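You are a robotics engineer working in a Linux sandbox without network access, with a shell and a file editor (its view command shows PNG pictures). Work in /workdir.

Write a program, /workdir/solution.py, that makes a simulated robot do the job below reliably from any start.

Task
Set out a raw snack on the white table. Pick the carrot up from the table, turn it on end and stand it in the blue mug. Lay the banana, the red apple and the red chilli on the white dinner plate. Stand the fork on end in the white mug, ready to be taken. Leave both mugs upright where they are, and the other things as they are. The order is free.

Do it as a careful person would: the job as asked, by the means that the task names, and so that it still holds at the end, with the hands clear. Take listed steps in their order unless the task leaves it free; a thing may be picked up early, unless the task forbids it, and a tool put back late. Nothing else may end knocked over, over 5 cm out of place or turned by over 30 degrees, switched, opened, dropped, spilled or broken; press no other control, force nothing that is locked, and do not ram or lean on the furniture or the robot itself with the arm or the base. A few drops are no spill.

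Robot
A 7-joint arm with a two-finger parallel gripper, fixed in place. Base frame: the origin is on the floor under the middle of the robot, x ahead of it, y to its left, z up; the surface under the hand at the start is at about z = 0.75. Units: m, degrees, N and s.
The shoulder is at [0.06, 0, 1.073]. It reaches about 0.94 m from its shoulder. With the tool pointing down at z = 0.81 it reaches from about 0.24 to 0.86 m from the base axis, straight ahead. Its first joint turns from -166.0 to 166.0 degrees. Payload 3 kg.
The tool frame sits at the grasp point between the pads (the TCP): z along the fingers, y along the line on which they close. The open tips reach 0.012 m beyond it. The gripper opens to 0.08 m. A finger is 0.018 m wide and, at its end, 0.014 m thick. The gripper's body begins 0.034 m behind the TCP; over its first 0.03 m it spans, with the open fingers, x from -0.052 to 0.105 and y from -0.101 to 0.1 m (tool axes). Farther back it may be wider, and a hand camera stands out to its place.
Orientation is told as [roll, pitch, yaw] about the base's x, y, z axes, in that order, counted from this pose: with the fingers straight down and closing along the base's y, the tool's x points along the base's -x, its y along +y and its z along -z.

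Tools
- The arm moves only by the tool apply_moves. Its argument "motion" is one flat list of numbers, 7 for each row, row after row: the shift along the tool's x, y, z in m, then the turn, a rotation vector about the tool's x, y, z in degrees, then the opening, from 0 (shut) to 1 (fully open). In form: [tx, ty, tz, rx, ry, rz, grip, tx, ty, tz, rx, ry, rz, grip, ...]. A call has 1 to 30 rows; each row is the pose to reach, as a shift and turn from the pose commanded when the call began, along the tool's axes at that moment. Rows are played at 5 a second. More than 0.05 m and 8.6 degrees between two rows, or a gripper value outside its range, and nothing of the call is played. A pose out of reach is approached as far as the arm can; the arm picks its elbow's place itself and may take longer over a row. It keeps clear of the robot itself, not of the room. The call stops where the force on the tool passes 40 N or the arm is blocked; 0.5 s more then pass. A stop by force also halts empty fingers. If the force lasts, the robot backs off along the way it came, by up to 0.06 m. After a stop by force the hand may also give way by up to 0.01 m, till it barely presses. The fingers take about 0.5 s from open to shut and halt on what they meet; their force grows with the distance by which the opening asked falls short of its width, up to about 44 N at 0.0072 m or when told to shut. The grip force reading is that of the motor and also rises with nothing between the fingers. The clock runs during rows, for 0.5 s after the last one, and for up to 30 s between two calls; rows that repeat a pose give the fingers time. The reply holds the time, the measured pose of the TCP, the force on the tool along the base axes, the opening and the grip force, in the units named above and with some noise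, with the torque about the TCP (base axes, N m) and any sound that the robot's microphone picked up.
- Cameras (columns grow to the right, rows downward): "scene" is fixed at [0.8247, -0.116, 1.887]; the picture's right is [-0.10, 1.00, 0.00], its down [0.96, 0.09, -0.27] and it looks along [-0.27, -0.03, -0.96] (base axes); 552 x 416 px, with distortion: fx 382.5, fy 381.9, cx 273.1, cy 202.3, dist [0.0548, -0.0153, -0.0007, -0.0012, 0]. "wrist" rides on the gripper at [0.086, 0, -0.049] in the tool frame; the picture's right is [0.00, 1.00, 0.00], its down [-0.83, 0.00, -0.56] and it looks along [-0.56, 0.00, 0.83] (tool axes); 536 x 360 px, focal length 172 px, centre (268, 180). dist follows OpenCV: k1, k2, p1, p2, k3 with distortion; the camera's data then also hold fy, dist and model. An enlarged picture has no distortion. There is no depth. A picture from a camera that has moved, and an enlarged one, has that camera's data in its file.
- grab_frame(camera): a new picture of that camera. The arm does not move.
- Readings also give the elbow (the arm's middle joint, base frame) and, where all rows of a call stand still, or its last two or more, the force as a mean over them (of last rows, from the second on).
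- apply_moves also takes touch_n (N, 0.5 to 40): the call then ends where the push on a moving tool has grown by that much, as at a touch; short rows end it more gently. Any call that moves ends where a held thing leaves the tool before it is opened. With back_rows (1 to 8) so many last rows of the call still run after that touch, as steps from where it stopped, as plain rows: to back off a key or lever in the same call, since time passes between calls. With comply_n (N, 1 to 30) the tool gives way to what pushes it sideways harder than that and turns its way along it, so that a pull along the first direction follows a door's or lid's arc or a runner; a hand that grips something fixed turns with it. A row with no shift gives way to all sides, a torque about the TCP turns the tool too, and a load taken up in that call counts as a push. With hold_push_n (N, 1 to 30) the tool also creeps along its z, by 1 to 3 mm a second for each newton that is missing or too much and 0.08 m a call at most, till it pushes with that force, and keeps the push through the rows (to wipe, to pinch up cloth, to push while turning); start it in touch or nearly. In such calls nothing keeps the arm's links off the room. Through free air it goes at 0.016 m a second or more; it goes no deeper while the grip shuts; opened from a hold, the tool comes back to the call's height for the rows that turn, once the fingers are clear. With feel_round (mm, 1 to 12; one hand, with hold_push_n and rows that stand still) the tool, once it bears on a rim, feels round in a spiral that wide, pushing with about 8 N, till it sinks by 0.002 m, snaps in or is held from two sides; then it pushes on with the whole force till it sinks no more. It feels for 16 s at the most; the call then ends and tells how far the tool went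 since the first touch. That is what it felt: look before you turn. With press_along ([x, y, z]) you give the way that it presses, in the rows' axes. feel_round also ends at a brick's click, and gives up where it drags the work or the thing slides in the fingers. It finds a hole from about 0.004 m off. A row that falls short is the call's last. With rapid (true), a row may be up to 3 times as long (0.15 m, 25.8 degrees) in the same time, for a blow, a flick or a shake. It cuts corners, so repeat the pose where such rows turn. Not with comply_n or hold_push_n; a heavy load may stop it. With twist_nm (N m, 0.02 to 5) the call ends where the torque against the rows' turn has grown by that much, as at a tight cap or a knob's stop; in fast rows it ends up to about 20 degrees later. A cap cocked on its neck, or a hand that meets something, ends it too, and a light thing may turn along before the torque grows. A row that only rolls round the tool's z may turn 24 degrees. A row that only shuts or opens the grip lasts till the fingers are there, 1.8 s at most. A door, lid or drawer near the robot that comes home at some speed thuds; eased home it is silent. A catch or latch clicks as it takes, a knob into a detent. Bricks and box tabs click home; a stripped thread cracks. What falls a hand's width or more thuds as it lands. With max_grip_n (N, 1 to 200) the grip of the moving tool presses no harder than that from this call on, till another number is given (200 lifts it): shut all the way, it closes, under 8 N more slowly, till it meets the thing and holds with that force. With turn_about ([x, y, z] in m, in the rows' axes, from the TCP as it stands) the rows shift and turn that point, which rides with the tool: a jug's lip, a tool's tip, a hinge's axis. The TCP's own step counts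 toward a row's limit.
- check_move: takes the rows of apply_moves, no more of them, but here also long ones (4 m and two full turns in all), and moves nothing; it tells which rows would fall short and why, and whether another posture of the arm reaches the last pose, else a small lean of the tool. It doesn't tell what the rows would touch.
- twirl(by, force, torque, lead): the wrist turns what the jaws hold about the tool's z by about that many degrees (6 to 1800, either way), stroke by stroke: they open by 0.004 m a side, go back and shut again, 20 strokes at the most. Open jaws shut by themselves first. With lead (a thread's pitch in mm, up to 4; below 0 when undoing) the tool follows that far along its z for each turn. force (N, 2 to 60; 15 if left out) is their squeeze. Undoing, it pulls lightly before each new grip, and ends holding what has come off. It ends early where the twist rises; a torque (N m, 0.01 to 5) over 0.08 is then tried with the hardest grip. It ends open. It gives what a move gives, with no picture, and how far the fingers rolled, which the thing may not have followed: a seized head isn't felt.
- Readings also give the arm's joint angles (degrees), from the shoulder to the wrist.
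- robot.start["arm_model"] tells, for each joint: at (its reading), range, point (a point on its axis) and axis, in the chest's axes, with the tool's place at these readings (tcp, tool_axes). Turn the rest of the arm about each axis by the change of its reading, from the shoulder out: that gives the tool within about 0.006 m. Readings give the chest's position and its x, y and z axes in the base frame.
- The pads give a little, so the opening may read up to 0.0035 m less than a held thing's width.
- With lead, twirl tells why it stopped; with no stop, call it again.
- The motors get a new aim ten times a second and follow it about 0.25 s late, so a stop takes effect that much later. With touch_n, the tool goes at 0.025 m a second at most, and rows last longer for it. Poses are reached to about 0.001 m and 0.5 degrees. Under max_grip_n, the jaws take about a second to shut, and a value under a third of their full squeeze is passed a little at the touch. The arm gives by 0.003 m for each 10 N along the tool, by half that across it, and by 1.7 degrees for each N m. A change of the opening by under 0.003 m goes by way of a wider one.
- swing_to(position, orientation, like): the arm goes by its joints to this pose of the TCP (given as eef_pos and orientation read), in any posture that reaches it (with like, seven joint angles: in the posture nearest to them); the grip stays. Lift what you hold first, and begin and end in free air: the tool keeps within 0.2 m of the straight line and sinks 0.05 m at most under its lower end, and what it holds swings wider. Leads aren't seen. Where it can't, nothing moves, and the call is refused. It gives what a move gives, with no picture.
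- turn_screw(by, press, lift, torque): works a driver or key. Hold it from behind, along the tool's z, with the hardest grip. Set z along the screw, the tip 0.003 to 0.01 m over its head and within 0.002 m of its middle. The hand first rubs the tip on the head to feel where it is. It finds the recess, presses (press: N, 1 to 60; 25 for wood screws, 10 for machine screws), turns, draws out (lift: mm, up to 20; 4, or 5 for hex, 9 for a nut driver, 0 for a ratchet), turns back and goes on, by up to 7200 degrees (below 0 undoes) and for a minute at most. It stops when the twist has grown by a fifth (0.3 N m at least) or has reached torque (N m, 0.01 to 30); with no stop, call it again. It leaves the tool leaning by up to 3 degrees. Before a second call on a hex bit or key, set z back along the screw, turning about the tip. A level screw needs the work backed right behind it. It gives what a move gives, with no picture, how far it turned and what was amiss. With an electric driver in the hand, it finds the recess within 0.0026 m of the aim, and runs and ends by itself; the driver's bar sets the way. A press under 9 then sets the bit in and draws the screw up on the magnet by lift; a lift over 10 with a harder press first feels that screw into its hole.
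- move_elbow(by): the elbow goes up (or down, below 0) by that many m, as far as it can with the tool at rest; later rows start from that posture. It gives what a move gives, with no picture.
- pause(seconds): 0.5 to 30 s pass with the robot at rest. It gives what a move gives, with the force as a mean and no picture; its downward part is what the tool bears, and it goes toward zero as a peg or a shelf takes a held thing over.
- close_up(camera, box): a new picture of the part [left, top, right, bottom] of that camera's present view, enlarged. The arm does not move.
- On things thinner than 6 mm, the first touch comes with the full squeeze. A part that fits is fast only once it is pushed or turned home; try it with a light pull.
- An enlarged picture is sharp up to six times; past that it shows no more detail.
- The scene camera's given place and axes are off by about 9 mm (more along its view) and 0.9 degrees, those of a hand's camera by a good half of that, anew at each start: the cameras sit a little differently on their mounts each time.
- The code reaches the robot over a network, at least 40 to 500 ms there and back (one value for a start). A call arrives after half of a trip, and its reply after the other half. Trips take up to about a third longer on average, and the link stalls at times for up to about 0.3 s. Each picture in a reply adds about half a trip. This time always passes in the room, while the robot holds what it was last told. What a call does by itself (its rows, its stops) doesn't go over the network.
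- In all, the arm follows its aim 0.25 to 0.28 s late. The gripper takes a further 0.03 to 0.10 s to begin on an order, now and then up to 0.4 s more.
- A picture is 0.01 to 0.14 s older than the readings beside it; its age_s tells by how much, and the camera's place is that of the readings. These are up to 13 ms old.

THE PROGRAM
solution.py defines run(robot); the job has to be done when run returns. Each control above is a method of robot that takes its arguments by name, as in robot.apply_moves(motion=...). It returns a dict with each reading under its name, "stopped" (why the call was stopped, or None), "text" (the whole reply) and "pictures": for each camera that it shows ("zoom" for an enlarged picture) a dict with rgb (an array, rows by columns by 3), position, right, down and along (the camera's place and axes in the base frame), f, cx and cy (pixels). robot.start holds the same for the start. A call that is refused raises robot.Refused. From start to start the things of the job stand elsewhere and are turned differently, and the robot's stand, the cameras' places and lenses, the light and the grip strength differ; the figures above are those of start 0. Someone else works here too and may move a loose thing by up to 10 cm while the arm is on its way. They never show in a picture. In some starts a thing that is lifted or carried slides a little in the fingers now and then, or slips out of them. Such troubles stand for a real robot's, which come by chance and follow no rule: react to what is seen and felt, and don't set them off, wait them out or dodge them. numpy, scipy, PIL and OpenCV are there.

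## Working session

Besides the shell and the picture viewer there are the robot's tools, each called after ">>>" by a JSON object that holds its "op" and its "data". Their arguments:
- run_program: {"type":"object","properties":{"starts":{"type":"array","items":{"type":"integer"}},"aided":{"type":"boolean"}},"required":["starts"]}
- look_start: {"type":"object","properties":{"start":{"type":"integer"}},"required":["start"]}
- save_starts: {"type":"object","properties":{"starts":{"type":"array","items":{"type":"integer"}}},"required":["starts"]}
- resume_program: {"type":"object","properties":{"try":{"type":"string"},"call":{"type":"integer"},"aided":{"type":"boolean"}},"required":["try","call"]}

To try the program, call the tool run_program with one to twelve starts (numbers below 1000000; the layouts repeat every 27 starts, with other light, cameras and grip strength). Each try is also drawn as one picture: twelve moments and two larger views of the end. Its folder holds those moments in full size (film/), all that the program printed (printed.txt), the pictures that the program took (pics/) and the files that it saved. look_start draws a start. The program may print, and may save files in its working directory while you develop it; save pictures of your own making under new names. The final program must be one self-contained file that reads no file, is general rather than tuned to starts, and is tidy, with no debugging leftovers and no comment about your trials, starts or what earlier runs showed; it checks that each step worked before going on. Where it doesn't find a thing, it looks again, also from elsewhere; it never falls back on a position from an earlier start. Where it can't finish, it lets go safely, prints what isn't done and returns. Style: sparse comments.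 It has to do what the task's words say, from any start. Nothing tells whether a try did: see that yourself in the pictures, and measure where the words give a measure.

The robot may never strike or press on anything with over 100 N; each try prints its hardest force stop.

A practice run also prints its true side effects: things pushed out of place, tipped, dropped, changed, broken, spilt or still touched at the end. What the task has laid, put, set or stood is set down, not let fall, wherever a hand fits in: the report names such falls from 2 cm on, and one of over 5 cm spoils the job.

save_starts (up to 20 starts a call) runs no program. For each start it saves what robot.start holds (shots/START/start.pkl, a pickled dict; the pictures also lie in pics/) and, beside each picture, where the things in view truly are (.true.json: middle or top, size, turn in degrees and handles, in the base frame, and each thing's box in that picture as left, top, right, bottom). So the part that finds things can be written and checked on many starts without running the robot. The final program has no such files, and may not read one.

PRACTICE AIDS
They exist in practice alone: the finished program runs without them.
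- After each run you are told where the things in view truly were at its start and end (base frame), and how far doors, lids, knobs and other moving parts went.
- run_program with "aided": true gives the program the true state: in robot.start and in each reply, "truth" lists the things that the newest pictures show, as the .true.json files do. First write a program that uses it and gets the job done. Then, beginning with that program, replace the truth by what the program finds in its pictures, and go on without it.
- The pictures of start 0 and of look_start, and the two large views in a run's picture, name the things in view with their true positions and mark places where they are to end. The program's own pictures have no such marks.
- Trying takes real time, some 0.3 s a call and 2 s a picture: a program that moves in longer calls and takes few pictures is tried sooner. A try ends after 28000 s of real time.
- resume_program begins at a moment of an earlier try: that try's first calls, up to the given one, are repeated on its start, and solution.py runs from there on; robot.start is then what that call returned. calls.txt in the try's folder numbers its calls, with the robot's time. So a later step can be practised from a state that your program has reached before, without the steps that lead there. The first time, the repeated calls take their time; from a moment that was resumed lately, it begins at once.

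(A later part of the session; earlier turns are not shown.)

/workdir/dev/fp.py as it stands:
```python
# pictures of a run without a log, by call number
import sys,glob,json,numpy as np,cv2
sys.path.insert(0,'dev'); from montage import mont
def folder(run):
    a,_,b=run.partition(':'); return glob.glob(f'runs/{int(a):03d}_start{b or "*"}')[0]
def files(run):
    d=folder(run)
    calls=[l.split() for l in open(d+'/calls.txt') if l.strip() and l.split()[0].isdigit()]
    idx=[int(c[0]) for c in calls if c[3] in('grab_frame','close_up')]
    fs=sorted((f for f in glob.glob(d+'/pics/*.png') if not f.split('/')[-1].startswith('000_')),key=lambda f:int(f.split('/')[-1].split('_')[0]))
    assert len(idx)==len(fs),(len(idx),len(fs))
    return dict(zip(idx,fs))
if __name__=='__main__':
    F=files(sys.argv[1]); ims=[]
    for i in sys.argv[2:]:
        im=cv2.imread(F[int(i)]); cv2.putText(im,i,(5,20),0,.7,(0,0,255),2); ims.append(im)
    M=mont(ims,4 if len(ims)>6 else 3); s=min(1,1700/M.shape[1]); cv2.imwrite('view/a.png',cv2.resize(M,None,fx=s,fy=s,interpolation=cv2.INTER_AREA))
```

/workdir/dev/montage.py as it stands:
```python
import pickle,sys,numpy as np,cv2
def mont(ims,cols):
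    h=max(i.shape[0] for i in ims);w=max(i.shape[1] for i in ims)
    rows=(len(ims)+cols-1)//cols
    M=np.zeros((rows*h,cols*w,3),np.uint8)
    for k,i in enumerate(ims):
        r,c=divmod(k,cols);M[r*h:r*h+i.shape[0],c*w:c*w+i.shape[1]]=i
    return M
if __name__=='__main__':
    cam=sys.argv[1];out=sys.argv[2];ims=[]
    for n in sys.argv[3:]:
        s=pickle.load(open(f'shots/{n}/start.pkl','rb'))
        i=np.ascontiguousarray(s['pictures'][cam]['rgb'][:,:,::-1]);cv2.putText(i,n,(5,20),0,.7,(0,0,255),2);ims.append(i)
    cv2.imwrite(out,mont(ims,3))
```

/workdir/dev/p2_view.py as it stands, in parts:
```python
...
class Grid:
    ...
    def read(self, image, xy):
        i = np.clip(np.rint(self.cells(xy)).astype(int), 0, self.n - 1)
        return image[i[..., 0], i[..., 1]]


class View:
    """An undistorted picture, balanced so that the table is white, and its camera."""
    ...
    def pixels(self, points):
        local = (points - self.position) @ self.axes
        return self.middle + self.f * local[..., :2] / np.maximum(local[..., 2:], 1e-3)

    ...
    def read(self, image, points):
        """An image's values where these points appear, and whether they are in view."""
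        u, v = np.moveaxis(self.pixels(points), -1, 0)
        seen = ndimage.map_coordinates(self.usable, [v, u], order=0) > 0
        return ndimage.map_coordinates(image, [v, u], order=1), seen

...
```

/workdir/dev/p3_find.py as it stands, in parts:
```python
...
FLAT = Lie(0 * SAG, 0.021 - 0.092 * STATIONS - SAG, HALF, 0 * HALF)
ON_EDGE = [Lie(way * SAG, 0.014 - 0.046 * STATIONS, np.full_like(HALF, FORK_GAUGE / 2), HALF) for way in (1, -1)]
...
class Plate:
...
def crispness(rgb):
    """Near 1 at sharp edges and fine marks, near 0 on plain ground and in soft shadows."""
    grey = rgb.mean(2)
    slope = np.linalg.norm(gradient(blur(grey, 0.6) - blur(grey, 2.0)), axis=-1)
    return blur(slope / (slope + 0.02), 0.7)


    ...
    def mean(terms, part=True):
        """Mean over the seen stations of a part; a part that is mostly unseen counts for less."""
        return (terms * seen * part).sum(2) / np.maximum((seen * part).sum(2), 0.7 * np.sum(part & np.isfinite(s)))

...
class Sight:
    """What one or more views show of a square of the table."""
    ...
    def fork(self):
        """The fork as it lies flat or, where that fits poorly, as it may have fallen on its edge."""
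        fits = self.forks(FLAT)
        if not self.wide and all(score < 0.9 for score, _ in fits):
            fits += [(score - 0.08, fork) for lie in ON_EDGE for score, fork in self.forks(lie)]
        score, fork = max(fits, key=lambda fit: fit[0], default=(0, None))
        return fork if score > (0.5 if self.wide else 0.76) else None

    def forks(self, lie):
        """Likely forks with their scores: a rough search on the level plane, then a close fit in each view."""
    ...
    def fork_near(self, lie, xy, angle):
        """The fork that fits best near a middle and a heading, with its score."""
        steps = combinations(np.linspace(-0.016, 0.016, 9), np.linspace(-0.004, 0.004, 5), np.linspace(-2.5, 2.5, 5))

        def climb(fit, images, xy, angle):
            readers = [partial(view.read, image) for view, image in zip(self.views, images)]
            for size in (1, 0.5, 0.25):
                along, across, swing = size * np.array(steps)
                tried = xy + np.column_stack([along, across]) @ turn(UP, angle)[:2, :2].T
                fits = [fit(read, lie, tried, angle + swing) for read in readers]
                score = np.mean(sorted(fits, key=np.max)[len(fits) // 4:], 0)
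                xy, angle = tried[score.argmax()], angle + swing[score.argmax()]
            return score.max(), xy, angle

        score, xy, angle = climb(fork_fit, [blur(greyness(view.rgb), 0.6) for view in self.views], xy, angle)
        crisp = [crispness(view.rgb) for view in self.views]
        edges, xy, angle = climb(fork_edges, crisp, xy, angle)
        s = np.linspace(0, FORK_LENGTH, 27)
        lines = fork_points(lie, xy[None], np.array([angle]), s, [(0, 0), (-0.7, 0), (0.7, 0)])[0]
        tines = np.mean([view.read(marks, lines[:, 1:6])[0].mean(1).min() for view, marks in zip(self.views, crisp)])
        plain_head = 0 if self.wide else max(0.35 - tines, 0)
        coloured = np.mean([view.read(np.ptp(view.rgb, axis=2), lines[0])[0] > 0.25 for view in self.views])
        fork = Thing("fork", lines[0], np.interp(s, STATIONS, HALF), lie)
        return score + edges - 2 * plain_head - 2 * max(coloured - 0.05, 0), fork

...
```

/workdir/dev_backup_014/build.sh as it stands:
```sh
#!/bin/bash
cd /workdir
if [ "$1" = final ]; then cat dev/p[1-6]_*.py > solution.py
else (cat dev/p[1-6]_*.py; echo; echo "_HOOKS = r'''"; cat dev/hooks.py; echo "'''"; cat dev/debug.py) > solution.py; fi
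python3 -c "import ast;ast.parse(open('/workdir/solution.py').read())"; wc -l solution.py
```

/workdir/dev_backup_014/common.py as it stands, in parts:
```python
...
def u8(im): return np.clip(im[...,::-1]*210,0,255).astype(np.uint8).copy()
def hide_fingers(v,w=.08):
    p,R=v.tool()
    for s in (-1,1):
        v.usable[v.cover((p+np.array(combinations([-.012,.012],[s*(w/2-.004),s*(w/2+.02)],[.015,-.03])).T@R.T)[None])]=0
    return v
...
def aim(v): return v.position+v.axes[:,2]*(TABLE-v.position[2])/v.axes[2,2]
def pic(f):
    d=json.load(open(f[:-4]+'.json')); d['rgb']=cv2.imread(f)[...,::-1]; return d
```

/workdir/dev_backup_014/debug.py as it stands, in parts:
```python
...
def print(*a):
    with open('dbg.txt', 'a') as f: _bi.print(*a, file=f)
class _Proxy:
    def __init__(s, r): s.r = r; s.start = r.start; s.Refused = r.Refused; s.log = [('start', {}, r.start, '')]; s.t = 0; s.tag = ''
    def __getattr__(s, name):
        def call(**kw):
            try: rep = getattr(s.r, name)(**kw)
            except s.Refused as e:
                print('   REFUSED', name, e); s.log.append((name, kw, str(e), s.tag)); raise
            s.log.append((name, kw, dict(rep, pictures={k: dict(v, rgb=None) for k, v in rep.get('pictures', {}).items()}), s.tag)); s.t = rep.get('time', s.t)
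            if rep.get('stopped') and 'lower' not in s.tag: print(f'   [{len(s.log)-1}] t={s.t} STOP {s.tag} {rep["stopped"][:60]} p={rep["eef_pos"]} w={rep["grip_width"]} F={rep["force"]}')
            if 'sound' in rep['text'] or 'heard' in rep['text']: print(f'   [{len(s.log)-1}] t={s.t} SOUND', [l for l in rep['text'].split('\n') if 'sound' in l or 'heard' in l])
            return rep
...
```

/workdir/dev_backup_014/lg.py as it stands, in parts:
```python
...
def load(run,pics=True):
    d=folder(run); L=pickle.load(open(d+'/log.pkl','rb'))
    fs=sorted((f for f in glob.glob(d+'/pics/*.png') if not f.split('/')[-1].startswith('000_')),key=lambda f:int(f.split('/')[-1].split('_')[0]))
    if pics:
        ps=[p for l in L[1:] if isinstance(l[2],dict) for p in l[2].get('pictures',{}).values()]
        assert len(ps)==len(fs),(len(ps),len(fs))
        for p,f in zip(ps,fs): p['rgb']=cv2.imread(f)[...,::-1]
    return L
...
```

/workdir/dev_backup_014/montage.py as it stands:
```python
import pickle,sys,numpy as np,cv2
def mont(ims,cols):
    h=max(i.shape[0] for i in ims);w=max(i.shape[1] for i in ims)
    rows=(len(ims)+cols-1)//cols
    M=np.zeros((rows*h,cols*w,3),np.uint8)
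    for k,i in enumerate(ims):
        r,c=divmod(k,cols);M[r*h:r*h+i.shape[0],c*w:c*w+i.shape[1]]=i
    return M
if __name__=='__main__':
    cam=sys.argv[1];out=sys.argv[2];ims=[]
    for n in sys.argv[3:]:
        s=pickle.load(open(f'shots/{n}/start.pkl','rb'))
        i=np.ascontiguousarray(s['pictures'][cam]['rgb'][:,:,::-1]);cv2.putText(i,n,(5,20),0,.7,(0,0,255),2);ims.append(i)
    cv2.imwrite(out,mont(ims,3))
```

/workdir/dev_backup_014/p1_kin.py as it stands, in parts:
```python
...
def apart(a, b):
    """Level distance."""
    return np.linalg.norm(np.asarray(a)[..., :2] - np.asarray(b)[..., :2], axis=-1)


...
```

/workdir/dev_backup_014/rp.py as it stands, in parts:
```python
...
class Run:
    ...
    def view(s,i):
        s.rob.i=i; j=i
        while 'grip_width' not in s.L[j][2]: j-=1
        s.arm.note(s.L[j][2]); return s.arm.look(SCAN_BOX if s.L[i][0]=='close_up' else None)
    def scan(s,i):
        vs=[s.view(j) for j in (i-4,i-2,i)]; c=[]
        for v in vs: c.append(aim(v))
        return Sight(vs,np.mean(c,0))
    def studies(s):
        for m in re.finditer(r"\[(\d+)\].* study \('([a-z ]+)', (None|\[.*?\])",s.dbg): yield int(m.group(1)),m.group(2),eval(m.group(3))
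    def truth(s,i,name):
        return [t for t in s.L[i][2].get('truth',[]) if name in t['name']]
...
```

>>> {"op": "run_program", "data": {"starts": [2,29,56,83,110,137,164,191], "aided": true}}

```text
start 2: the program ran to its end; ended at 212 s after 94 calls; force stops 0; side effects: none; picture: runs/022_start2/film.png
truly, at the start (base frame, m): carrot middle [0.383, 0.237, 0.766], turned 33.0 degrees; mug middle [0.64, 0.228, 0.797], turned -58.0 degrees; banana middle [0.745, 0.342, 0.766]; dinner plate middle [0.45, 0.46, 0.762], turned 0.0 degrees; apple middle [0.803, 0.063, 0.783], turned 91.0 degrees; chilli middle [0.8, 0.439, 0.759], turned -169.0 degrees; fork middle [0.305, -0.177, 0.761], turned 33.0 degrees; mug middle [0.593, 0.098, 0.797], turned 8.0 degrees
truly, at the end (base frame, m): carrot middle [0.383, 0.237, 0.766], turned 33.0 degrees; mug middle [0.64, 0.228, 0.797], turned -58.0 degrees; banana middle [0.745, 0.342, 0.766]; dinner plate middle [0.45, 0.46, 0.762], turned 0.0 degrees; apple middle [0.803, 0.063, 0.783], turned 91.0 degrees; chilli middle [0.8, 0.439, 0.759], turned -169.0 degrees; fork middle [0.557, 0.115, 0.838], turned -50.0 degrees; mug middle [0.593, 0.098, 0.797], turned 8.0 degrees; takeout bowl middle [0.819, 0.208, 0.785], turned 0.0 degrees; onion middle [0.83, -0.1, 0.789], turned 10.0 degrees

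start 29: the program ran to its end; ended at 174 s after 78 calls; force stops 0; side effects: none; picture: runs/022_start29/film.png
truly, at the start (base frame, m): carrot middle [0.383, 0.237, 0.766], turned 33.0 degrees; mug middle [0.64, 0.228, 0.797], turned -58.0 degrees; banana middle [0.745, 0.342, 0.766]; dinner plate middle [0.45, 0.46, 0.762], turned 0.0 degrees; apple middle [0.803, 0.063, 0.783], turned 91.0 degrees; chilli middle [0.8, 0.439, 0.759], turned -169.0 degrees; fork middle [0.305, -0.177, 0.761], turned 33.0 degrees; mug middle [0.593, 0.098, 0.797], turned 8.0 degrees
truly, at the end (base frame, m): carrot middle [0.383, 0.237, 0.766], turned 33.0 degrees; mug middle [0.64, 0.228, 0.797], turned -58.0 degrees; banana middle [0.745, 0.342, 0.766]; dinner plate middle [0.45, 0.46, 0.762], turned 0.0 degrees; apple middle [0.803, 0.063, 0.783], turned 91.0 degrees; chilli middle [0.8, 0.439, 0.759], turned -169.0 degrees; fork middle [0.55, 0.104, 0.838], turned -24.0 degrees; mug middle [0.593, 0.098, 0.797], turned 8.0 degrees; takeout bowl middle [0.819, 0.208, 0.785], turned 0.0 degrees; onion middle [0.83, -0.1, 0.789], turned 10.0 degrees

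start 56: the program ran to its end; ended at 230 s after 101 calls; force stops 0; side effects: none; picture: runs/022_start56/film.png
truly, at the start (base frame, m): carrot middle [0.383, 0.237, 0.766], turned 33.0 degrees; mug middle [0.64, 0.228, 0.797], turned -58.0 degrees; banana middle [0.745, 0.342, 0.766]; dinner plate middle [0.45, 0.46, 0.762], turned 0.0 degrees; apple middle [0.803, 0.063, 0.783], turned 91.0 degrees; chilli middle [0.8, 0.439, 0.759], turned -169.0 degrees; fork middle [0.305, -0.177, 0.761], turned 33.0 degrees; mug middle [0.593, 0.098, 0.797], turned 8.0 degrees
truly, at the end (base frame, m): carrot middle [0.383, 0.237, 0.766], turned 33.0 degrees; mug middle [0.64, 0.228, 0.797], turned -58.0 degrees; banana middle [0.745, 0.342, 0.766]; dinner plate middle [0.45, 0.46, 0.762], turned 0.0 degrees; apple middle [0.803, 0.063, 0.783], turned 91.0 degrees; chilli middle [0.8, 0.439, 0.759], turned -169.0 degrees; fork middle [0.556, 0.114, 0.838], turned -47.0 degrees; mug middle [0.593, 0.098, 0.797], turned 8.0 degrees; takeout bowl middle [0.819, 0.208, 0.785], turned 0.0 degrees; onion middle [0.83, -0.1, 0.789], turned 10.0 degrees

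start 83: the program ran to its end; ended at 278 s after 107 calls; force stops 0; side effects: none; picture: runs/022_start83/film.png
truly, at the start (base frame, m): carrot middle [0.383, 0.237, 0.766], turned 33.0 degrees; mug middle [0.64, 0.228, 0.797], turned -58.0 degrees; banana middle [0.745, 0.342, 0.766]; dinner plate middle [0.45, 0.46, 0.762], turned 0.0 degrees; apple middle [0.803, 0.063, 0.783], turned 91.0 degrees; chilli middle [0.8, 0.439, 0.759], turned -169.0 degrees; fork middle [0.305, -0.177, 0.761], turned 33.0 degrees; mug middle [0.593, 0.098, 0.797], turned 8.0 degrees
truly, at the end (base frame, m): carrot middle [0.383, 0.237, 0.766], turned 33.0 degrees; mug middle [0.64, 0.228, 0.797], turned -58.0 degrees; banana middle [0.745, 0.342, 0.766]; dinner plate middle [0.45, 0.46, 0.762], turned 0.0 degrees; apple middle [0.803, 0.063, 0.783], turned 91.0 degrees; chilli middle [0.8, 0.439, 0.759], turned -169.0 degrees; fork middle [0.555, 0.116, 0.838], turned -50.0 degrees; mug middle [0.59, 0.099, 0.797], turned 8.0 degrees; takeout bowl middle [0.819, 0.208, 0.785], turned 0.0 degrees; onion middle [0.83, -0.1, 0.789], turned 10.0 degrees

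start 110: the program ran to its end; ended at 156 s after 77 calls; force stops 0; side effects: none; picture: runs/022_start110/film.png
truly, at the start (base frame, m): carrot middle [0.383, 0.237, 0.766], turned 33.0 degrees; mug middle [0.64, 0.228, 0.797], turned -58.0 degrees; banana middle [0.745, 0.342, 0.766]; dinner plate middle [0.45, 0.46, 0.762], turned 0.0 degrees; apple middle [0.803, 0.063, 0.783], turned 91.0 degrees; chilli middle [0.8, 0.439, 0.759], turned -169.0 degrees; fork middle [0.305, -0.177, 0.761], turned 33.0 degrees; mug middle [0.593, 0.098, 0.797], turned 8.0 degrees; potato middle [0.35, -0.299, 0.774], turned 0.0 degrees
truly, at the end (base frame, m): carrot middle [0.383, 0.237, 0.766], turned 33.0 degrees; mug middle [0.64, 0.228, 0.797], turned -58.0 degrees; banana middle [0.745, 0.342, 0.766]; dinner plate middle [0.45, 0.46, 0.762], turned 0.0 degrees; apple middle [0.803, 0.063, 0.783], turned 91.0 degrees; chilli middle [0.8, 0.439, 0.759], turned -169.0 degrees; fork middle [0.589, 0.073, 0.838], turned 122.0 degrees; mug middle [0.593, 0.098, 0.797], turned 8.0 degrees; takeout bowl middle [0.819, 0.208, 0.785], turned 0.0 degrees; onion middle [0.83, -0.1, 0.789], turned 10.0 degrees

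start 137: the program ran to its end; ended at 151 s after 78 calls; force stops 0; side effects: none; picture: runs/022_start137/film.png
truly, at the start (base frame, m): carrot middle [0.383, 0.237, 0.766], turned 33.0 degrees; mug middle [0.64, 0.228, 0.797], turned -58.0 degrees; banana middle [0.745, 0.342, 0.766]; dinner plate middle [0.45, 0.46, 0.762], turned 0.0 degrees; apple middle [0.803, 0.063, 0.783], turned 91.0 degrees; chilli middle [0.8, 0.439, 0.759], turned -169.0 degrees; fork middle [0.305, -0.177, 0.761], turned 33.0 degrees; mug middle [0.593, 0.098, 0.797], turned 8.0 degrees
truly, at the end (base frame, m): carrot middle [0.383, 0.237, 0.766], turned 33.0 degrees; mug middle [0.64, 0.228, 0.797], turned -58.0 degrees; banana middle [0.745, 0.342, 0.766]; dinner plate middle [0.45, 0.46, 0.762], turned 0.0 degrees; apple middle [0.803, 0.063, 0.783], turned 91.0 degrees; chilli middle [0.8, 0.439, 0.759], turned -169.0 degrees; fork middle [0.591, 0.074, 0.838], turned 123.0 degrees; mug middle [0.593, 0.098, 0.797], turned 8.0 degrees; takeout bowl middle [0.819, 0.208, 0.785], turned 0.0 degrees; onion middle [0.83, -0.1, 0.789], turned 10.0 degrees

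start 164: the program ran to its end; ended at 197 s after 78 calls; force stops 0; side effects: none; picture: runs/022_start164/film.png
truly, at the start (base frame, m): carrot middle [0.383, 0.237, 0.766], turned 33.0 degrees; mug middle [0.64, 0.228, 0.797], turned -58.0 degrees; banana middle [0.745, 0.342, 0.766]; dinner plate middle [0.45, 0.46, 0.762], turned 0.0 degrees; apple middle [0.803, 0.063, 0.783], turned 91.0 degrees; chilli middle [0.8, 0.439, 0.759], turned -169.0 degrees; fork middle [0.305, -0.177, 0.761], turned 33.0 degrees; mug middle [0.593, 0.098, 0.797], turned 8.0 degrees
truly, at the end (base frame, m): carrot middle [0.383, 0.237, 0.766], turned 33.0 degrees; mug middle [0.64, 0.228, 0.797], turned -58.0 degrees; banana middle [0.745, 0.342, 0.766]; dinner plate middle [0.45, 0.46, 0.762], turned 0.0 degrees; apple middle [0.803, 0.063, 0.783], turned 91.0 degrees; chilli middle [0.8, 0.439, 0.759], turned -169.0 degrees; fork middle [0.558, 0.115, 0.838], turned -50.0 degrees; mug middle [0.593, 0.098, 0.797], turned 8.0 degrees; takeout bowl middle [0.819, 0.208, 0.785], turned 0.0 degrees; onion middle [0.83, -0.1, 0.789], turned 10.0 degrees

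start 191: the program ran to its end; ended at 192 s after 78 calls; force stops 0; side effects: none; picture: runs/022_start191/film.png
truly, at the start (base frame, m): carrot middle [0.383, 0.237, 0.766], turned 33.0 degrees; mug middle [0.64, 0.228, 0.797], turned -58.0 degrees; banana middle [0.745, 0.342, 0.766]; dinner plate middle [0.45, 0.46, 0.762], turned 0.0 degrees; apple middle [0.803, 0.063, 0.783], turned 91.0 degrees; chilli middle [0.8, 0.439, 0.759], turned -169.0 degrees; fork middle [0.305, -0.177, 0.761], turned 33.0 degrees; mug middle [0.593, 0.098, 0.797], turned 8.0 degrees
truly, at the end (base frame, m): carrot middle [0.383, 0.237, 0.766], turned 33.0 degrees; mug middle [0.64, 0.228, 0.797], turned -58.0 degrees; banana middle [0.745, 0.342, 0.766]; dinner plate middle [0.45, 0.46, 0.762], turned 0.0 degrees; apple middle [0.803, 0.063, 0.783], turned 91.0 degrees; chilli middle [0.8, 0.439, 0.759], turned -169.0 degrees; fork middle [0.554, 0.111, 0.838], turned -39.0 degrees; mug middle [0.593, 0.098, 0.797], turned 8.0 degrees; takeout bowl middle [0.819, 0.208, 0.785], turned 0.0 degrees; onion middle [0.83, -0.1, 0.789], turned 10.0 degrees
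```

```bash
cd /workdir && for d in runs/022_*; do echo $d; grep -E "LIE|PICK|SETTLED|^fork|Put|STOP|pick \(|lower|Error|False\)" $d/dbg.txt | cut -c1-130; done
```

```text
runs/022_start110
[30] t=62 cpu=0.8 pick ('fork', 'w', 0.0068, 0.007)
LIE 65 flat [([0.509, -0.105, 0.752], 175)]
[62] t=127 cpu=0.8 pick ('fork', 'w', 0.0064, 0.007)
[67] t=143 cpu=0.0 lower (-0.0023, 0.0064, True)
SETTLED True
runs/022_start137
[30] t=60 cpu=0.7 pick ('fork', 'w', 0.0069, 0.007)
LIE 65 flat [([0.56, -0.131, 0.752], 175)]
[63] t=124 cpu=0.7 pick ('fork', 'w', 0.007, 0.007)
[68] t=139 cpu=0.0 lower (0.0013, 0.007, True)
SETTLED True
runs/022_start164
[30] t=70 cpu=0.7 pick ('fork', 'w', 0.0068, 0.007)
LIE 65 e- [([0.515, -0.115, 0.759], 99)]
[63] t=165 cpu=0.7 pick ('fork', 'w', 0.0026, 0.002)
[68] t=183 cpu=0.0 lower (-0.0085, 0.0023, True)
SETTLED True
runs/022_start191
[30] t=70 cpu=0.8 pick ('fork', 'w', 0.0068, 0.007)
LIE 65 e- [([0.497, -0.133, 0.759], 99)]
[63] t=161 cpu=0.8 pick ('fork', 'w', 0.0026, 0.002)
[68] t=178 cpu=0.0 lower (-0.0079, 0.0026, True)
SETTLED True
runs/022_start2
[28] lies_there (fork, False)
PICK it is not seen where it was
[46] t=103 cpu=0.7 pick ('fork', 'w', 0.0064, 0.007)
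LIE 65 flat [([0.503, -0.135, 0.761], 0)]
[79] t=180 cpu=0.6 pick ('fork', 'w', 0.0067, 0.007)
[84] t=197 cpu=0.0 lower (-0.0049, 0.0067, True)
SETTLED True
runs/022_start29
[30] t=63 cpu=0.7 pick ('fork', 'w', 0.0072, 0.007)
LIE 70 e+ [([0.514, -0.124, 0.759], 99)]
[63] t=147 cpu=0.7 pick ('fork', 'w', 0.0024, 0.002)
[68] t=163 cpu=0.0 lower (-0.0104, 0.0024, True)
SETTLED True
runs/022_start56
[30] t=74 cpu=0.8 pick ('fork', 'w', 0.0067, 0.007)
LIE 55 flat [([0.519, -0.139, 0.761], 0)]
[62] lies_there (fork, False)
fork: it is not seen where it was
[86] t=198 cpu=0.7 pick ('fork', 'w', 0.0067, 0.007)
[91] t=215 cpu=0.0 lower (-0.004, 0.0067, True)
SETTLED True
runs/022_start83
[30] t=79 cpu=0.7 pick ('fork', 'w', 0.0069, 0.007)
LIE 75 e+ [([0.492, -0.134, 0.759], 99)]
fork: it slipped out of the fingers
[92] t=242 cpu=0.8 pick ('fork', 'w', 0.0066, 0.007)
[97] t=260 cpu=0.0 lower (-0.0117, 0.0062, False)
SETTLED True
```

```bash
cd /workdir && grep -E "plan|study|let_go" runs/022_start83/dbg.txt | cut -c1-220; python3 dev/lg.py calls 22:83 58 68 | cut -c1-170;  python3 dev/lg.py calls 22:83 90 100 | cut -c1-170; python3 dev/sm.py 22 2>/dev/null | sed -n '/22:83/,/22:110/p'; python3 dev/lg.py truth 22:83 fork 62 64 82 94 97 98 99| cut -c1-150
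```

```text
[16] t=42 cpu=2.5 study ('white mug', [0.576, 0.094, 0.845], [], [])
[22] t=55 cpu=4.8 study ('fork', [0.341, -0.157, 0.758], [], [])
[42] t=103 cpu=18.7 study ('fork', [0.485, -0.174, 0.761], [], [])
[48] t=130 cpu=3.1 study ('white mug', [0.575, 0.094, 0.845], [], [])
[54] t=142 cpu=13.7 study ('fork', [0.485, -0.174, 0.761], [], [])
[54] t=142 cpu=2.0 plan ('fork', '', 'g', 1.9, [0.492, -0.124, 0.766], 'tilt', 21, 21, 'open', 0.024, 'end', 2.8, [0.557, 0.112, 0.875], 56, [-3, 22, 1, 104, 35, 96, -148])
[72] t=193 cpu=3.3 study ('white mug', [0.576, 0.094, 0.845], [], [])
[78] t=205 cpu=4.9 study ('fork', [0.56, -0.17, 0.758], [], [])
[84] t=218 cpu=5.6 study ('fork', [0.559, -0.171, 0.758], [], [])
[84] t=218 cpu=1.6 plan ('fork', '', 'g', 0.7, [0.548, -0.124, 0.765], 'tilt', 14, 14, 'open', 0.029, 'end', 2.9, [0.562, 0.107, 0.866], 71, [-6, 33, 1, 95, 40, 110, -147])
[107] t=277 cpu=2.8 study ('white mug', [0.576, 0.094, 0.845], ['white mug'], ['fork'])
58 apply /pick/grip 1 167.4 [0.4921, -0.124, 0.8754] 0.0243 0.0 [0.1, -0.1, 0.5] [-0.01, -0.03, -0.01] 
59 apply /pick 13 173.2 [0.4916, -0.1244, 0.7649] 0.0243 0.0 [-0.1, 0.8, 0.0] [-0.03, -0.01, -0.04] 
60 grab_ /pick 0       
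61 apply /pick/grip 1 175.8 [0.4914, -0.1244, 0.7653] 0.0023 31.3 [0.6, 0.1, -0.4] [-0.04, 0.02, 0.01] 
62 apply /pick/line 7 178.2 [0.4925, -0.1245, 0.8754] 0.0 22.5 [-0.5, -0.2, 0.5] [0.02, 0.03, -0.01] 
63 apply /let_go/release/grip 1 179.8 [0.4926, -0.1245, 0.8753] 0.0159 0.1 [0.0, 0.0, -0.2] [0.01, -0.01, 0.03] 
64 apply /let_go/release/line 2 181.3 [0.4927, -0.1244, 0.8891] 0.0159 0.0 [-1.0, -0.2, -0.2] [0.01, 0.03, -0.01] 
65 apply /let_go/release/grip 1 182.9 [0.4927, -0.1245, 0.889] 0.0802 0.1 [0.0, 0.2, -0.1] [0.03, 0.0, -0.01] 
66 apply /scan/glide 3 185.1 [0.4923, -0.1247, 0.9455] 0.0802 0.1 [-0.3, -1.0, 0.7] [0.0, 0.01, -0.04] 
67 swing /scan/swing 0 187.7 [0.5229, 0.1846, 1.0615] 0.0802 0.0 [-0.2, 0.0, 0.6] [-0.02, 0.0, -0.01] 
68 close /scan 0       
90 grab_ /pick 0       
91 apply /pick/grip 1 239.2 [0.5483, -0.1245, 0.7646] 0.0066 31.2 [0.2, -0.2, 0.4] [-0.01, -0.02, -0.01] 
92 apply /pick/line 7 241.8 [0.5478, -0.124, 0.8748] 0.0066 30.7 [-0.4, -0.1, 0.3] [-0.01, -0.04, 0.0] 
93 apply /carry/look_ahead/glide 20 247.2 [0.5415, -0.0409, 0.9754] 0.0066 30.9 [-0.9, 0.8, -0.1] [-0.03, -0.01, -0.02] 
94 grab_ /carry/look_ahead 0       
95 apply /carry/glide 7 250.6 [0.5626, 0.1087, 0.976] 0.0064 31.1 [0.3, 0.6, 1.3] [-0.02, -0.01, 0.03] 
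96 apply /stand/lower/line 10 255.3 [0.5629, 0.1075, 0.891] 0.0062 30.9 [-0.4, -0.3, 0.2] [0.01, 0.02, 0.01] 
97 apply /stand/lower/line 20 260.4 [0.5624, 0.1073, 0.8539] 0.0062 31.3 [-0.1, -0.6, -1.7] [0.02, 0.05, 0.03] 
98 apply /stand/release/grip 1 261.6 [0.5629, 0.107, 0.8544] 0.0222 0.1 [0.7, -0.4, 1.5] [-0.01, 0.01, -0.01] 
99 apply /stand/release/line 9 264.4 [0.5631, 0.1083, 0.9608] 0.0222 0.1 [-0.5, 0.3, -0.1] [0.0, -0.01, -0.01] 
100 apply /stand/release/grip 1 266.1 [0.5631, 0.1083, 0.9606] 0.0795 0.1 [-0.3, 0.9, 0.7] [0.03, 0.0, 0.01] 
== 22:83 calls 108 tilts [0, 60] SETTLED True
   (33)   slide fork [3, 97, 48] /grip
   (42) LIE 75 e+ [([0.492, -0.134, 0.759], 99)]
   (57) fork: it slipped out of the fingers
   (96)   slide fork [-4, -1, 0] /stand/lower/line
   [97] lower (-0.0117, 0.0062, False)
   (98)   fall fork [0.003, -0.006, 0.017]
   (107) SETTLED True
== 22:110 calls 78 tilts [0, 61] SETTLED True
62 {'name': 'fork', 'centre': [0.549, -0.131, 0.761], 'size': [0.195, 0.025, 0.022], 'yaw': -77.0, 'tilt': 0, 'foot_top_z': [0.75, 0.772], 'handles': 
64 {'name': 'fork', 'centre': [0.549, -0.131, 0.761], 'size': [0.195, 0.025, 0.022], 'yaw': -77.0, 'tilt': 0, 'foot_top_z': [0.75, 0.772], 'handles': 
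82 {'name': 'fork', 'centre': [0.549, -0.131, 0.761], 'size': [0.195, 0.025, 0.022], 'yaw': -77.0, 'tilt': 0, 'foot_top_z': [0.75, 0.772], 'handles': 
94 {'name': 'fork', 'centre': [0.539, -0.039, 0.969], 'size': [0.195, 0.025, 0.022], 'yaw': -47.0, 'tilt': 86, 'foot_top_z': [0.871, 1.067], 'handles'
97 {'name': 'fork', 'centre': [0.559, 0.11, 0.855], 'size': [0.195, 0.025, 0.022], 'yaw': -46.0, 'tilt': 85, 'foot_top_z': [0.756, 0.953], 'handles': 
98 {'name': 'fork', 'centre': [0.556, 0.116, 0.838], 'size': [0.195, 0.025, 0.022], 'yaw': -49.0, 'tilt': 60, 'foot_top_z': [0.748, 0.927], 'handles':
99 {'name': 'fork', 'centre': [0.555, 0.116, 0.838], 'size': [0.195, 0.025, 0.022], 'yaw': -50.0, 'tilt': 60, 'foot_top_z': [0.748, 0.928], 'handles':
```

```bash
cd /workdir && cat > dev/t_lie.py <<'EOF'
exec(open('dev/rp.py').read())
LN={id(FLAT):'flat',id(ON_EDGE[0]):'e+',id(ON_EDGE[1]):'e-'}
# best on-edge score away from the true fork, in scans of other things
for run in sys.argv[1:]:
    r=Run(run); out=[]
    for i,name,c in list(r.studies()):
        if name in('fork',) or i>130 or (name=='plate' and i>40): continue
        S=r.scan(i); tr=[t for j in (i-4,i-2,i) for t in r.truth(j,'fork')]
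        best=max([(sc,f.centre) for lie in ON_EDGE for sc,f in S.forks(lie) if not tr or apart(f.centre,tr[0]['centre'])>0.09],key=lambda x:x[0],default=(-9,None))
        out.append((i,name[:6],round(float(best[0]),2)))
    print(run,out,flush=True)
EOF
(timeout 560 python3 dev/t_lie.py 16:108 16:100 14:41 14:52 > /tmp/l1.txt 2>&1 &) ; timeout 560 python3 dev/t_lie.py 16:101 14:39 14:47 14:32 > /tmp/l2.txt 2>&1; sleep 15; cat /tmp/l1.txt /tmp/l2.txt
```

```text
16:108 [(16, 'white ', 0.46), (22, 'blue m', 0.77), (28, 'plate', 0.6), (34, 'banana', 0.38), (63, 'chilli', 0.41), (91, 'apple', 0.34), (119, 'blue m', 0.89), (125, 'carrot', 0.72)]
16:100 [(18, 'white ', 0.37), (24, 'blue m', 0.23), (30, 'plate', 0.63), (36, 'banana', 0.28), (64, 'chilli', 0.73), (92, 'apple', 0.23), (120, 'blue m', 0.13), (126, 'carrot', 0.27)]
14:41 [(16, 'white ', 0.46), (22, 'blue m', 0.73), (28, 'plate', 0.59), (34, 'banana', 0.82), (63, 'chilli', 0.88), (91, 'apple', 0.41), (118, 'blue m', 0.73), (124, 'carrot', 0.9)]
16:101 [(16, 'white ', 0.35), (22, 'blue m', 0.33), (28, 'plate', 0.46), (34, 'banana', 0.39), (62, 'chilli', 0.88), (90, 'apple', 0.48), (118, 'blue m', 0.1), (124, 'carrot', 0.88)]
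14:39 [(16, 'white ', 0.4), (22, 'blue m', 0.75), (28, 'plate', 0.46), (34, 'banana', 0.43), (62, 'chilli', 0.67), (90, 'apple', 0.15), (117, 'blue m', 0.8), (123, 'carrot', 0.41)]
14:47 [(16, 'white ', 0.13), (22, 'blue m', 0.16), (28, 'plate', 0.52), (34, 'banana', 0.46), (62, 'chilli', 0.65), (90, 'apple', 0.42), (119, 'blue m', 0.11), (125, 'carrot', 0.68)]
14:32 [(18, 'white ', -0.26), (24, 'blue m', 0.32), (30, 'plate', 0.39), (36, 'banana', 0.77), (64, 'chilli', 0.45), (93, 'apple', 0.2), (120, 'blue m', 0.4), (126, 'carrot', 0.02)]
```

```bash
cd /workdir && cat > dev/t_lie2.py <<'EOF'
exec(open('dev/rp.py').read())
import fp
cases=[]
for run,ii in (('16:108',(22,119)),('14:41',(34,63,124)),('16:101',(62,124)),('14:39',(22,117)),('14:32',(36,))):
    r=Run(run)
    for i in ii:
        S=r.scan(i); tr=[t for j in (i-4,i-2,i) for t in r.truth(j,'fork')]
        sc,f=max([(sc,f) for lie in ON_EDGE for sc,f in S.forks(lie) if not tr or apart(f.centre,tr[0]['centre'])>0.09],key=lambda x:x[0])
        cases.append((f'F {run}:{i}',S,sc,f))
for run,ii in (('21:110',(42,126)),('21:2',(42,127)),('22:83',(42,54))):
    r=Run(run)
    for i in ii:
        S=r.scan(i); sc,f=max([x for lie in ON_EDGE for x in S.forks(lie)],key=lambda x:x[0]); cases.append((f'T {run}:{i}',S,sc,f))
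off=Run('16:108').arm.camera_offset; F=fp.files('15:108')
for i in (186,194,231,239):
    vs=[hide_fingers(View(pic(F[j]),off)) for j in (i-4,i-2,i)]; S=Sight(vs,np.mean([aim(v) for v in vs],0))
    sc,f=max([x for lie in ON_EDGE for x in S.forks(lie)],key=lambda x:x[0]); cases.append((f'T 15:108:{i}',S,sc,f))
pickle.dump([(n,[vars(v) for v in S.views],S.grid.centre,sc,f.spine,0 if f.lie is ON_EDGE[0] else 1) for n,S,sc,f in cases],open('dev/lie_cases.pkl','wb'))
ims=[]
for n,S,sc,f in cases:
    v=S.views[0]; im=u8(v.rgb)
    for px in v.pixels(f.spine)[::2]: cv2.circle(im,tuple(np.int32(px).tolist()),1,(0,0,255),-1)
    cv2.putText(im,f'{n} {sc:.2f}',(5,20),0,.7,(255,0,0),2); ims.append(im)
M=mont(ims,5); s=1800/M.shape[1]; cv2.imwrite('view/a.png',cv2.resize(M,None,fx=s,fy=s,interpolation=cv2.INTER_AREA))
EOF
timeout 570 python3 dev/t_lie2.py
```

```text
(no output)
```

View /workdir/view/a.png

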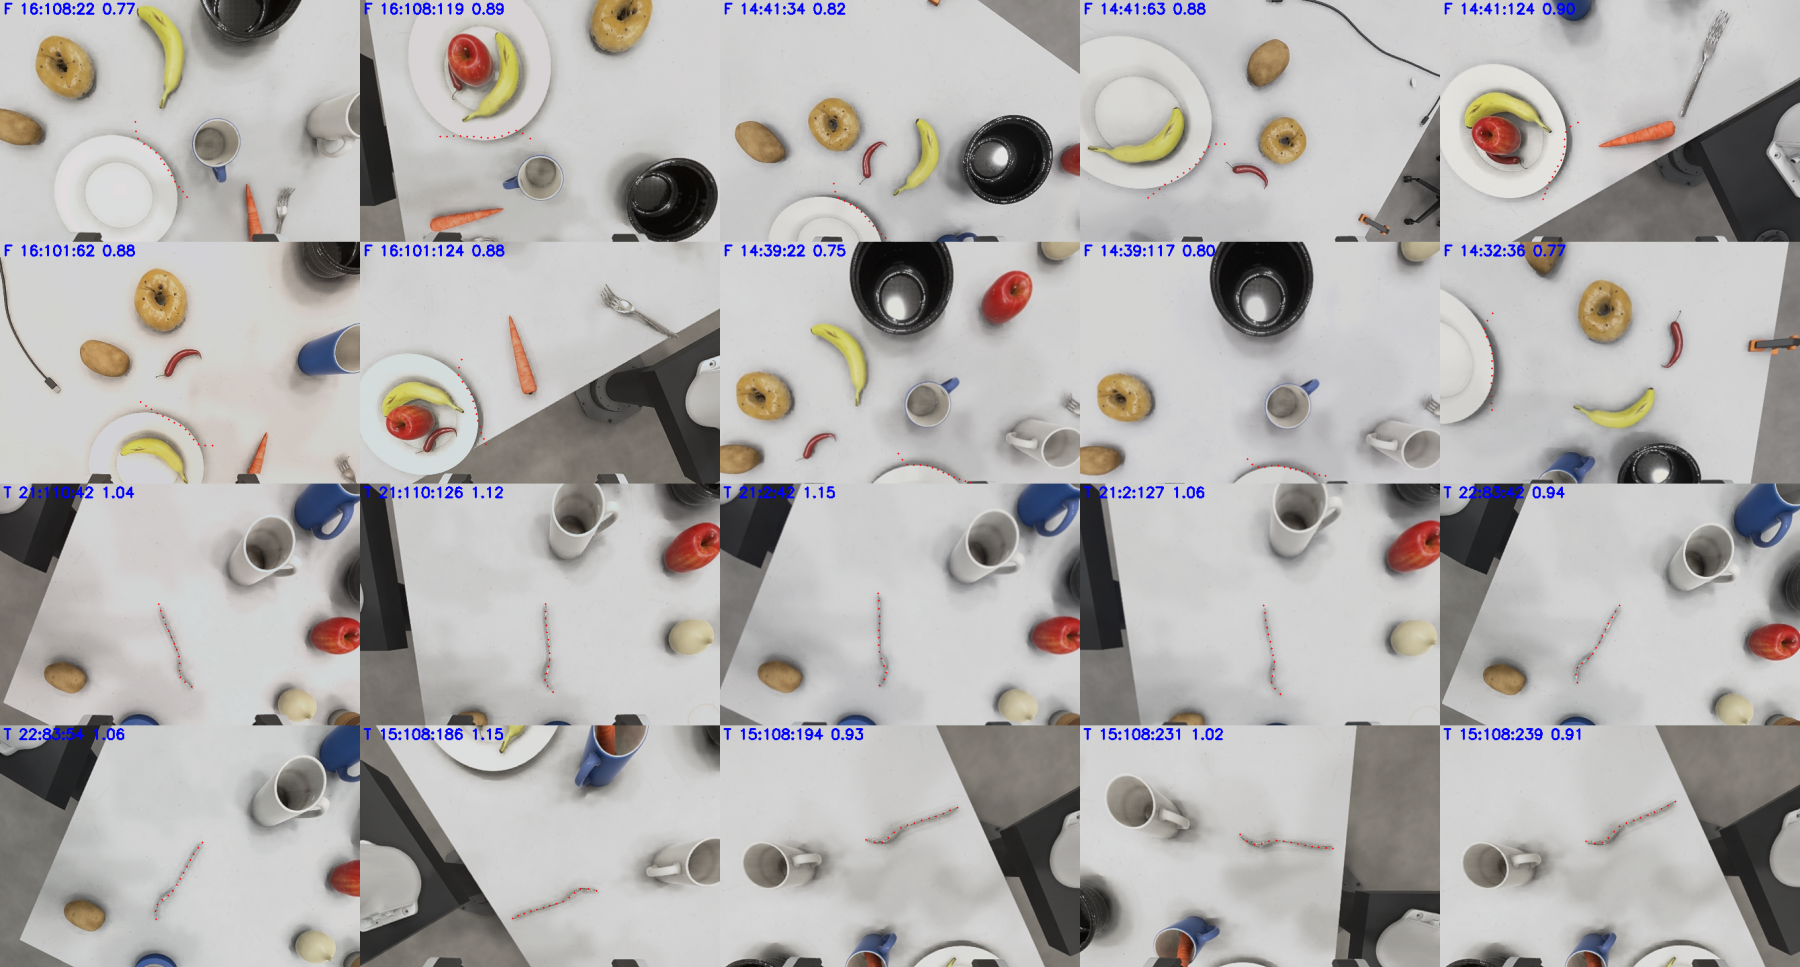

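```bash
cd /workdir && cat > dev/t_lie3.py <<'EOF'
exec(open('dev/common.py').read())
for n,vs,c,sc,spine,k in pickle.load(open('dev/lie_cases.pkl','rb')):
    V=[]
    for d in vs:
        v=View.__new__(View); v.__dict__.update(d); V.append(v)
    cr=np.mean([v.read(crispness(v.rgb),spine)[0] for v in V],0)
    print(n,round(float(sc),2),np.round([cr[1:3].mean(),cr[-3:-1].mean(),cr[1:-1].min(),ndimage.uniform_filter1d(cr[1:-1],3).min()],2))
EOF
python3 dev/t_lie3.py
```

```text
F 16:108:22 0.77 [0.1  0.22 0.07 0.09]
F 16:108:119 0.89 [0.16 0.09 0.06 0.08]
F 14:41:34 0.82 [0.15 0.32 0.12 0.14]
F 14:41:63 0.88 [0.15 0.17 0.13 0.16]
F 14:41:124 0.9 [0.39 0.13 0.12 0.12]
F 16:101:62 0.88 [0.15 0.14 0.09 0.13]
F 16:101:124 0.88 [0.15 0.55 0.1  0.13]
F 14:39:22 0.75 [0.09 0.28 0.09 0.09]
F 14:39:117 0.8 [0.15 0.12 0.11 0.12]
F 14:32:36 0.77 [0.15 0.19 0.08 0.13]
T 21:110:42 1.04 [0.63 0.61 0.37 0.41]
T 21:110:126 1.12 [0.63 0.65 0.47 0.51]
T 21:2:42 1.15 [0.54 0.47 0.41 0.45]
T 21:2:127 1.06 [0.52 0.49 0.4  0.44]
T 22:83:42 0.94 [0.66 0.52 0.46 0.51]
T 22:83:54 1.06 [0.64 0.61 0.43 0.48]
T 15:108:186 1.15 [0.65 0.55 0.38 0.46]
T 15:108:194 0.93 [0.6  0.46 0.33 0.41]
T 15:108:231 1.02 [0.64 0.45 0.43 0.44]
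T 15:108:239 0.91 [0.66 0.4  0.38 0.4 ]
```

```bash
cd /workdir && python3 - <<'EOF'
def sub(p, *pairs):
    s=open(p).read()
    for a,b in pairs:
        assert s.count(a)==1,(p,a,s.count(a))
        s=s.replace(a,b)
    open(p,'w').write(s)
sub('dev/p3_find.py',
('''        tines = np.mean([view.read(marks, lines[:, 1:6])[0].mean(1).min() for view, marks in zip(self.views, crisp)])
        plain_head = 0 if self.wide else max(0.35 - tines, 0)
''','''        marks = np.array([view.read(image, lines)[0] for view, image in zip(self.views, crisp)])
        tines = marks[:, :, 1:6].mean(2).min(1).mean()
        faintest = ndimage.uniform_filter1d(marks[:, 0, 1:-1].mean(0), 3).min()
        plain = 0 if self.wide else max(0.35 - (tines if lie is FLAT else faintest), 0)
'''),
('score + edges - 2 * plain_head - 2','score + edges - 2 * plain - 2'))
sub('dev/debug.py',
("if rep.get('stopped') and 'lower' not in s.tag:","if rep.get('stopped') and not ('lower' in s.tag and 'as much as was asked' in rep['stopped']):"),
("{rep[\"stopped\"][:60]}","{rep[\"stopped\"][:90]}"),
("    with open('dbg.txt', 'a') as f: _bi.print(*a, file=f)\n","    with open('dbg.txt', 'a') as f: _bi.print(*a, file=f)\n    if not str(a[0]).lstrip().startswith('['): _bi.print(*a)\n"))
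EOF
cat > dev/t_lie4.py <<'EOF'
exec(open('dev/common.py').read())
for n,vs,c,sc,spine,k in pickle.load(open('dev/lie_cases.pkl','rb'))[int(sys.argv[1])::2]:
    V=[]
    for d in vs:
        v=View.__new__(View); v.__dict__.update(d); V.append(v)
    f=Sight(V,c).fork()
    print(n,f and ('flat' if f.lie is FLAT else 'edge',round(float(apart(f.spine,spine).max()),3)),flush=True)
EOF
(python3 dev/t_lie4.py 0 > /tmp/l1.txt &); python3 dev/t_lie4.py 1; sleep 10; cat /tmp/l1.txt; dev/build.sh
```

```text
F 16:108:119 None
F 14:41:63 None
F 16:101:62 None
F 14:39:22 None
F 14:32:36 None
T 21:110:126 ('edge', 0.0)
T 21:2:127 ('edge', 0.0)
T 22:83:54 ('edge', 0.0)
T 15:108:194 ('edge', 0.0)
T 15:108:239 ('edge', 0.0)
F 16:108:22 None
F 14:41:34 None
F 14:41:124 ('flat', 0.364)
F 16:101:124 None
F 14:39:117 None
T 21:110:42 ('edge', 0.0)
T 21:2:42 ('edge', 0.0)
T 22:83:42 ('edge', 0.0)
T 15:108:186 ('edge', 0.0)
T 15:108:231 ('edge', 0.0)
1580 solution.py
```

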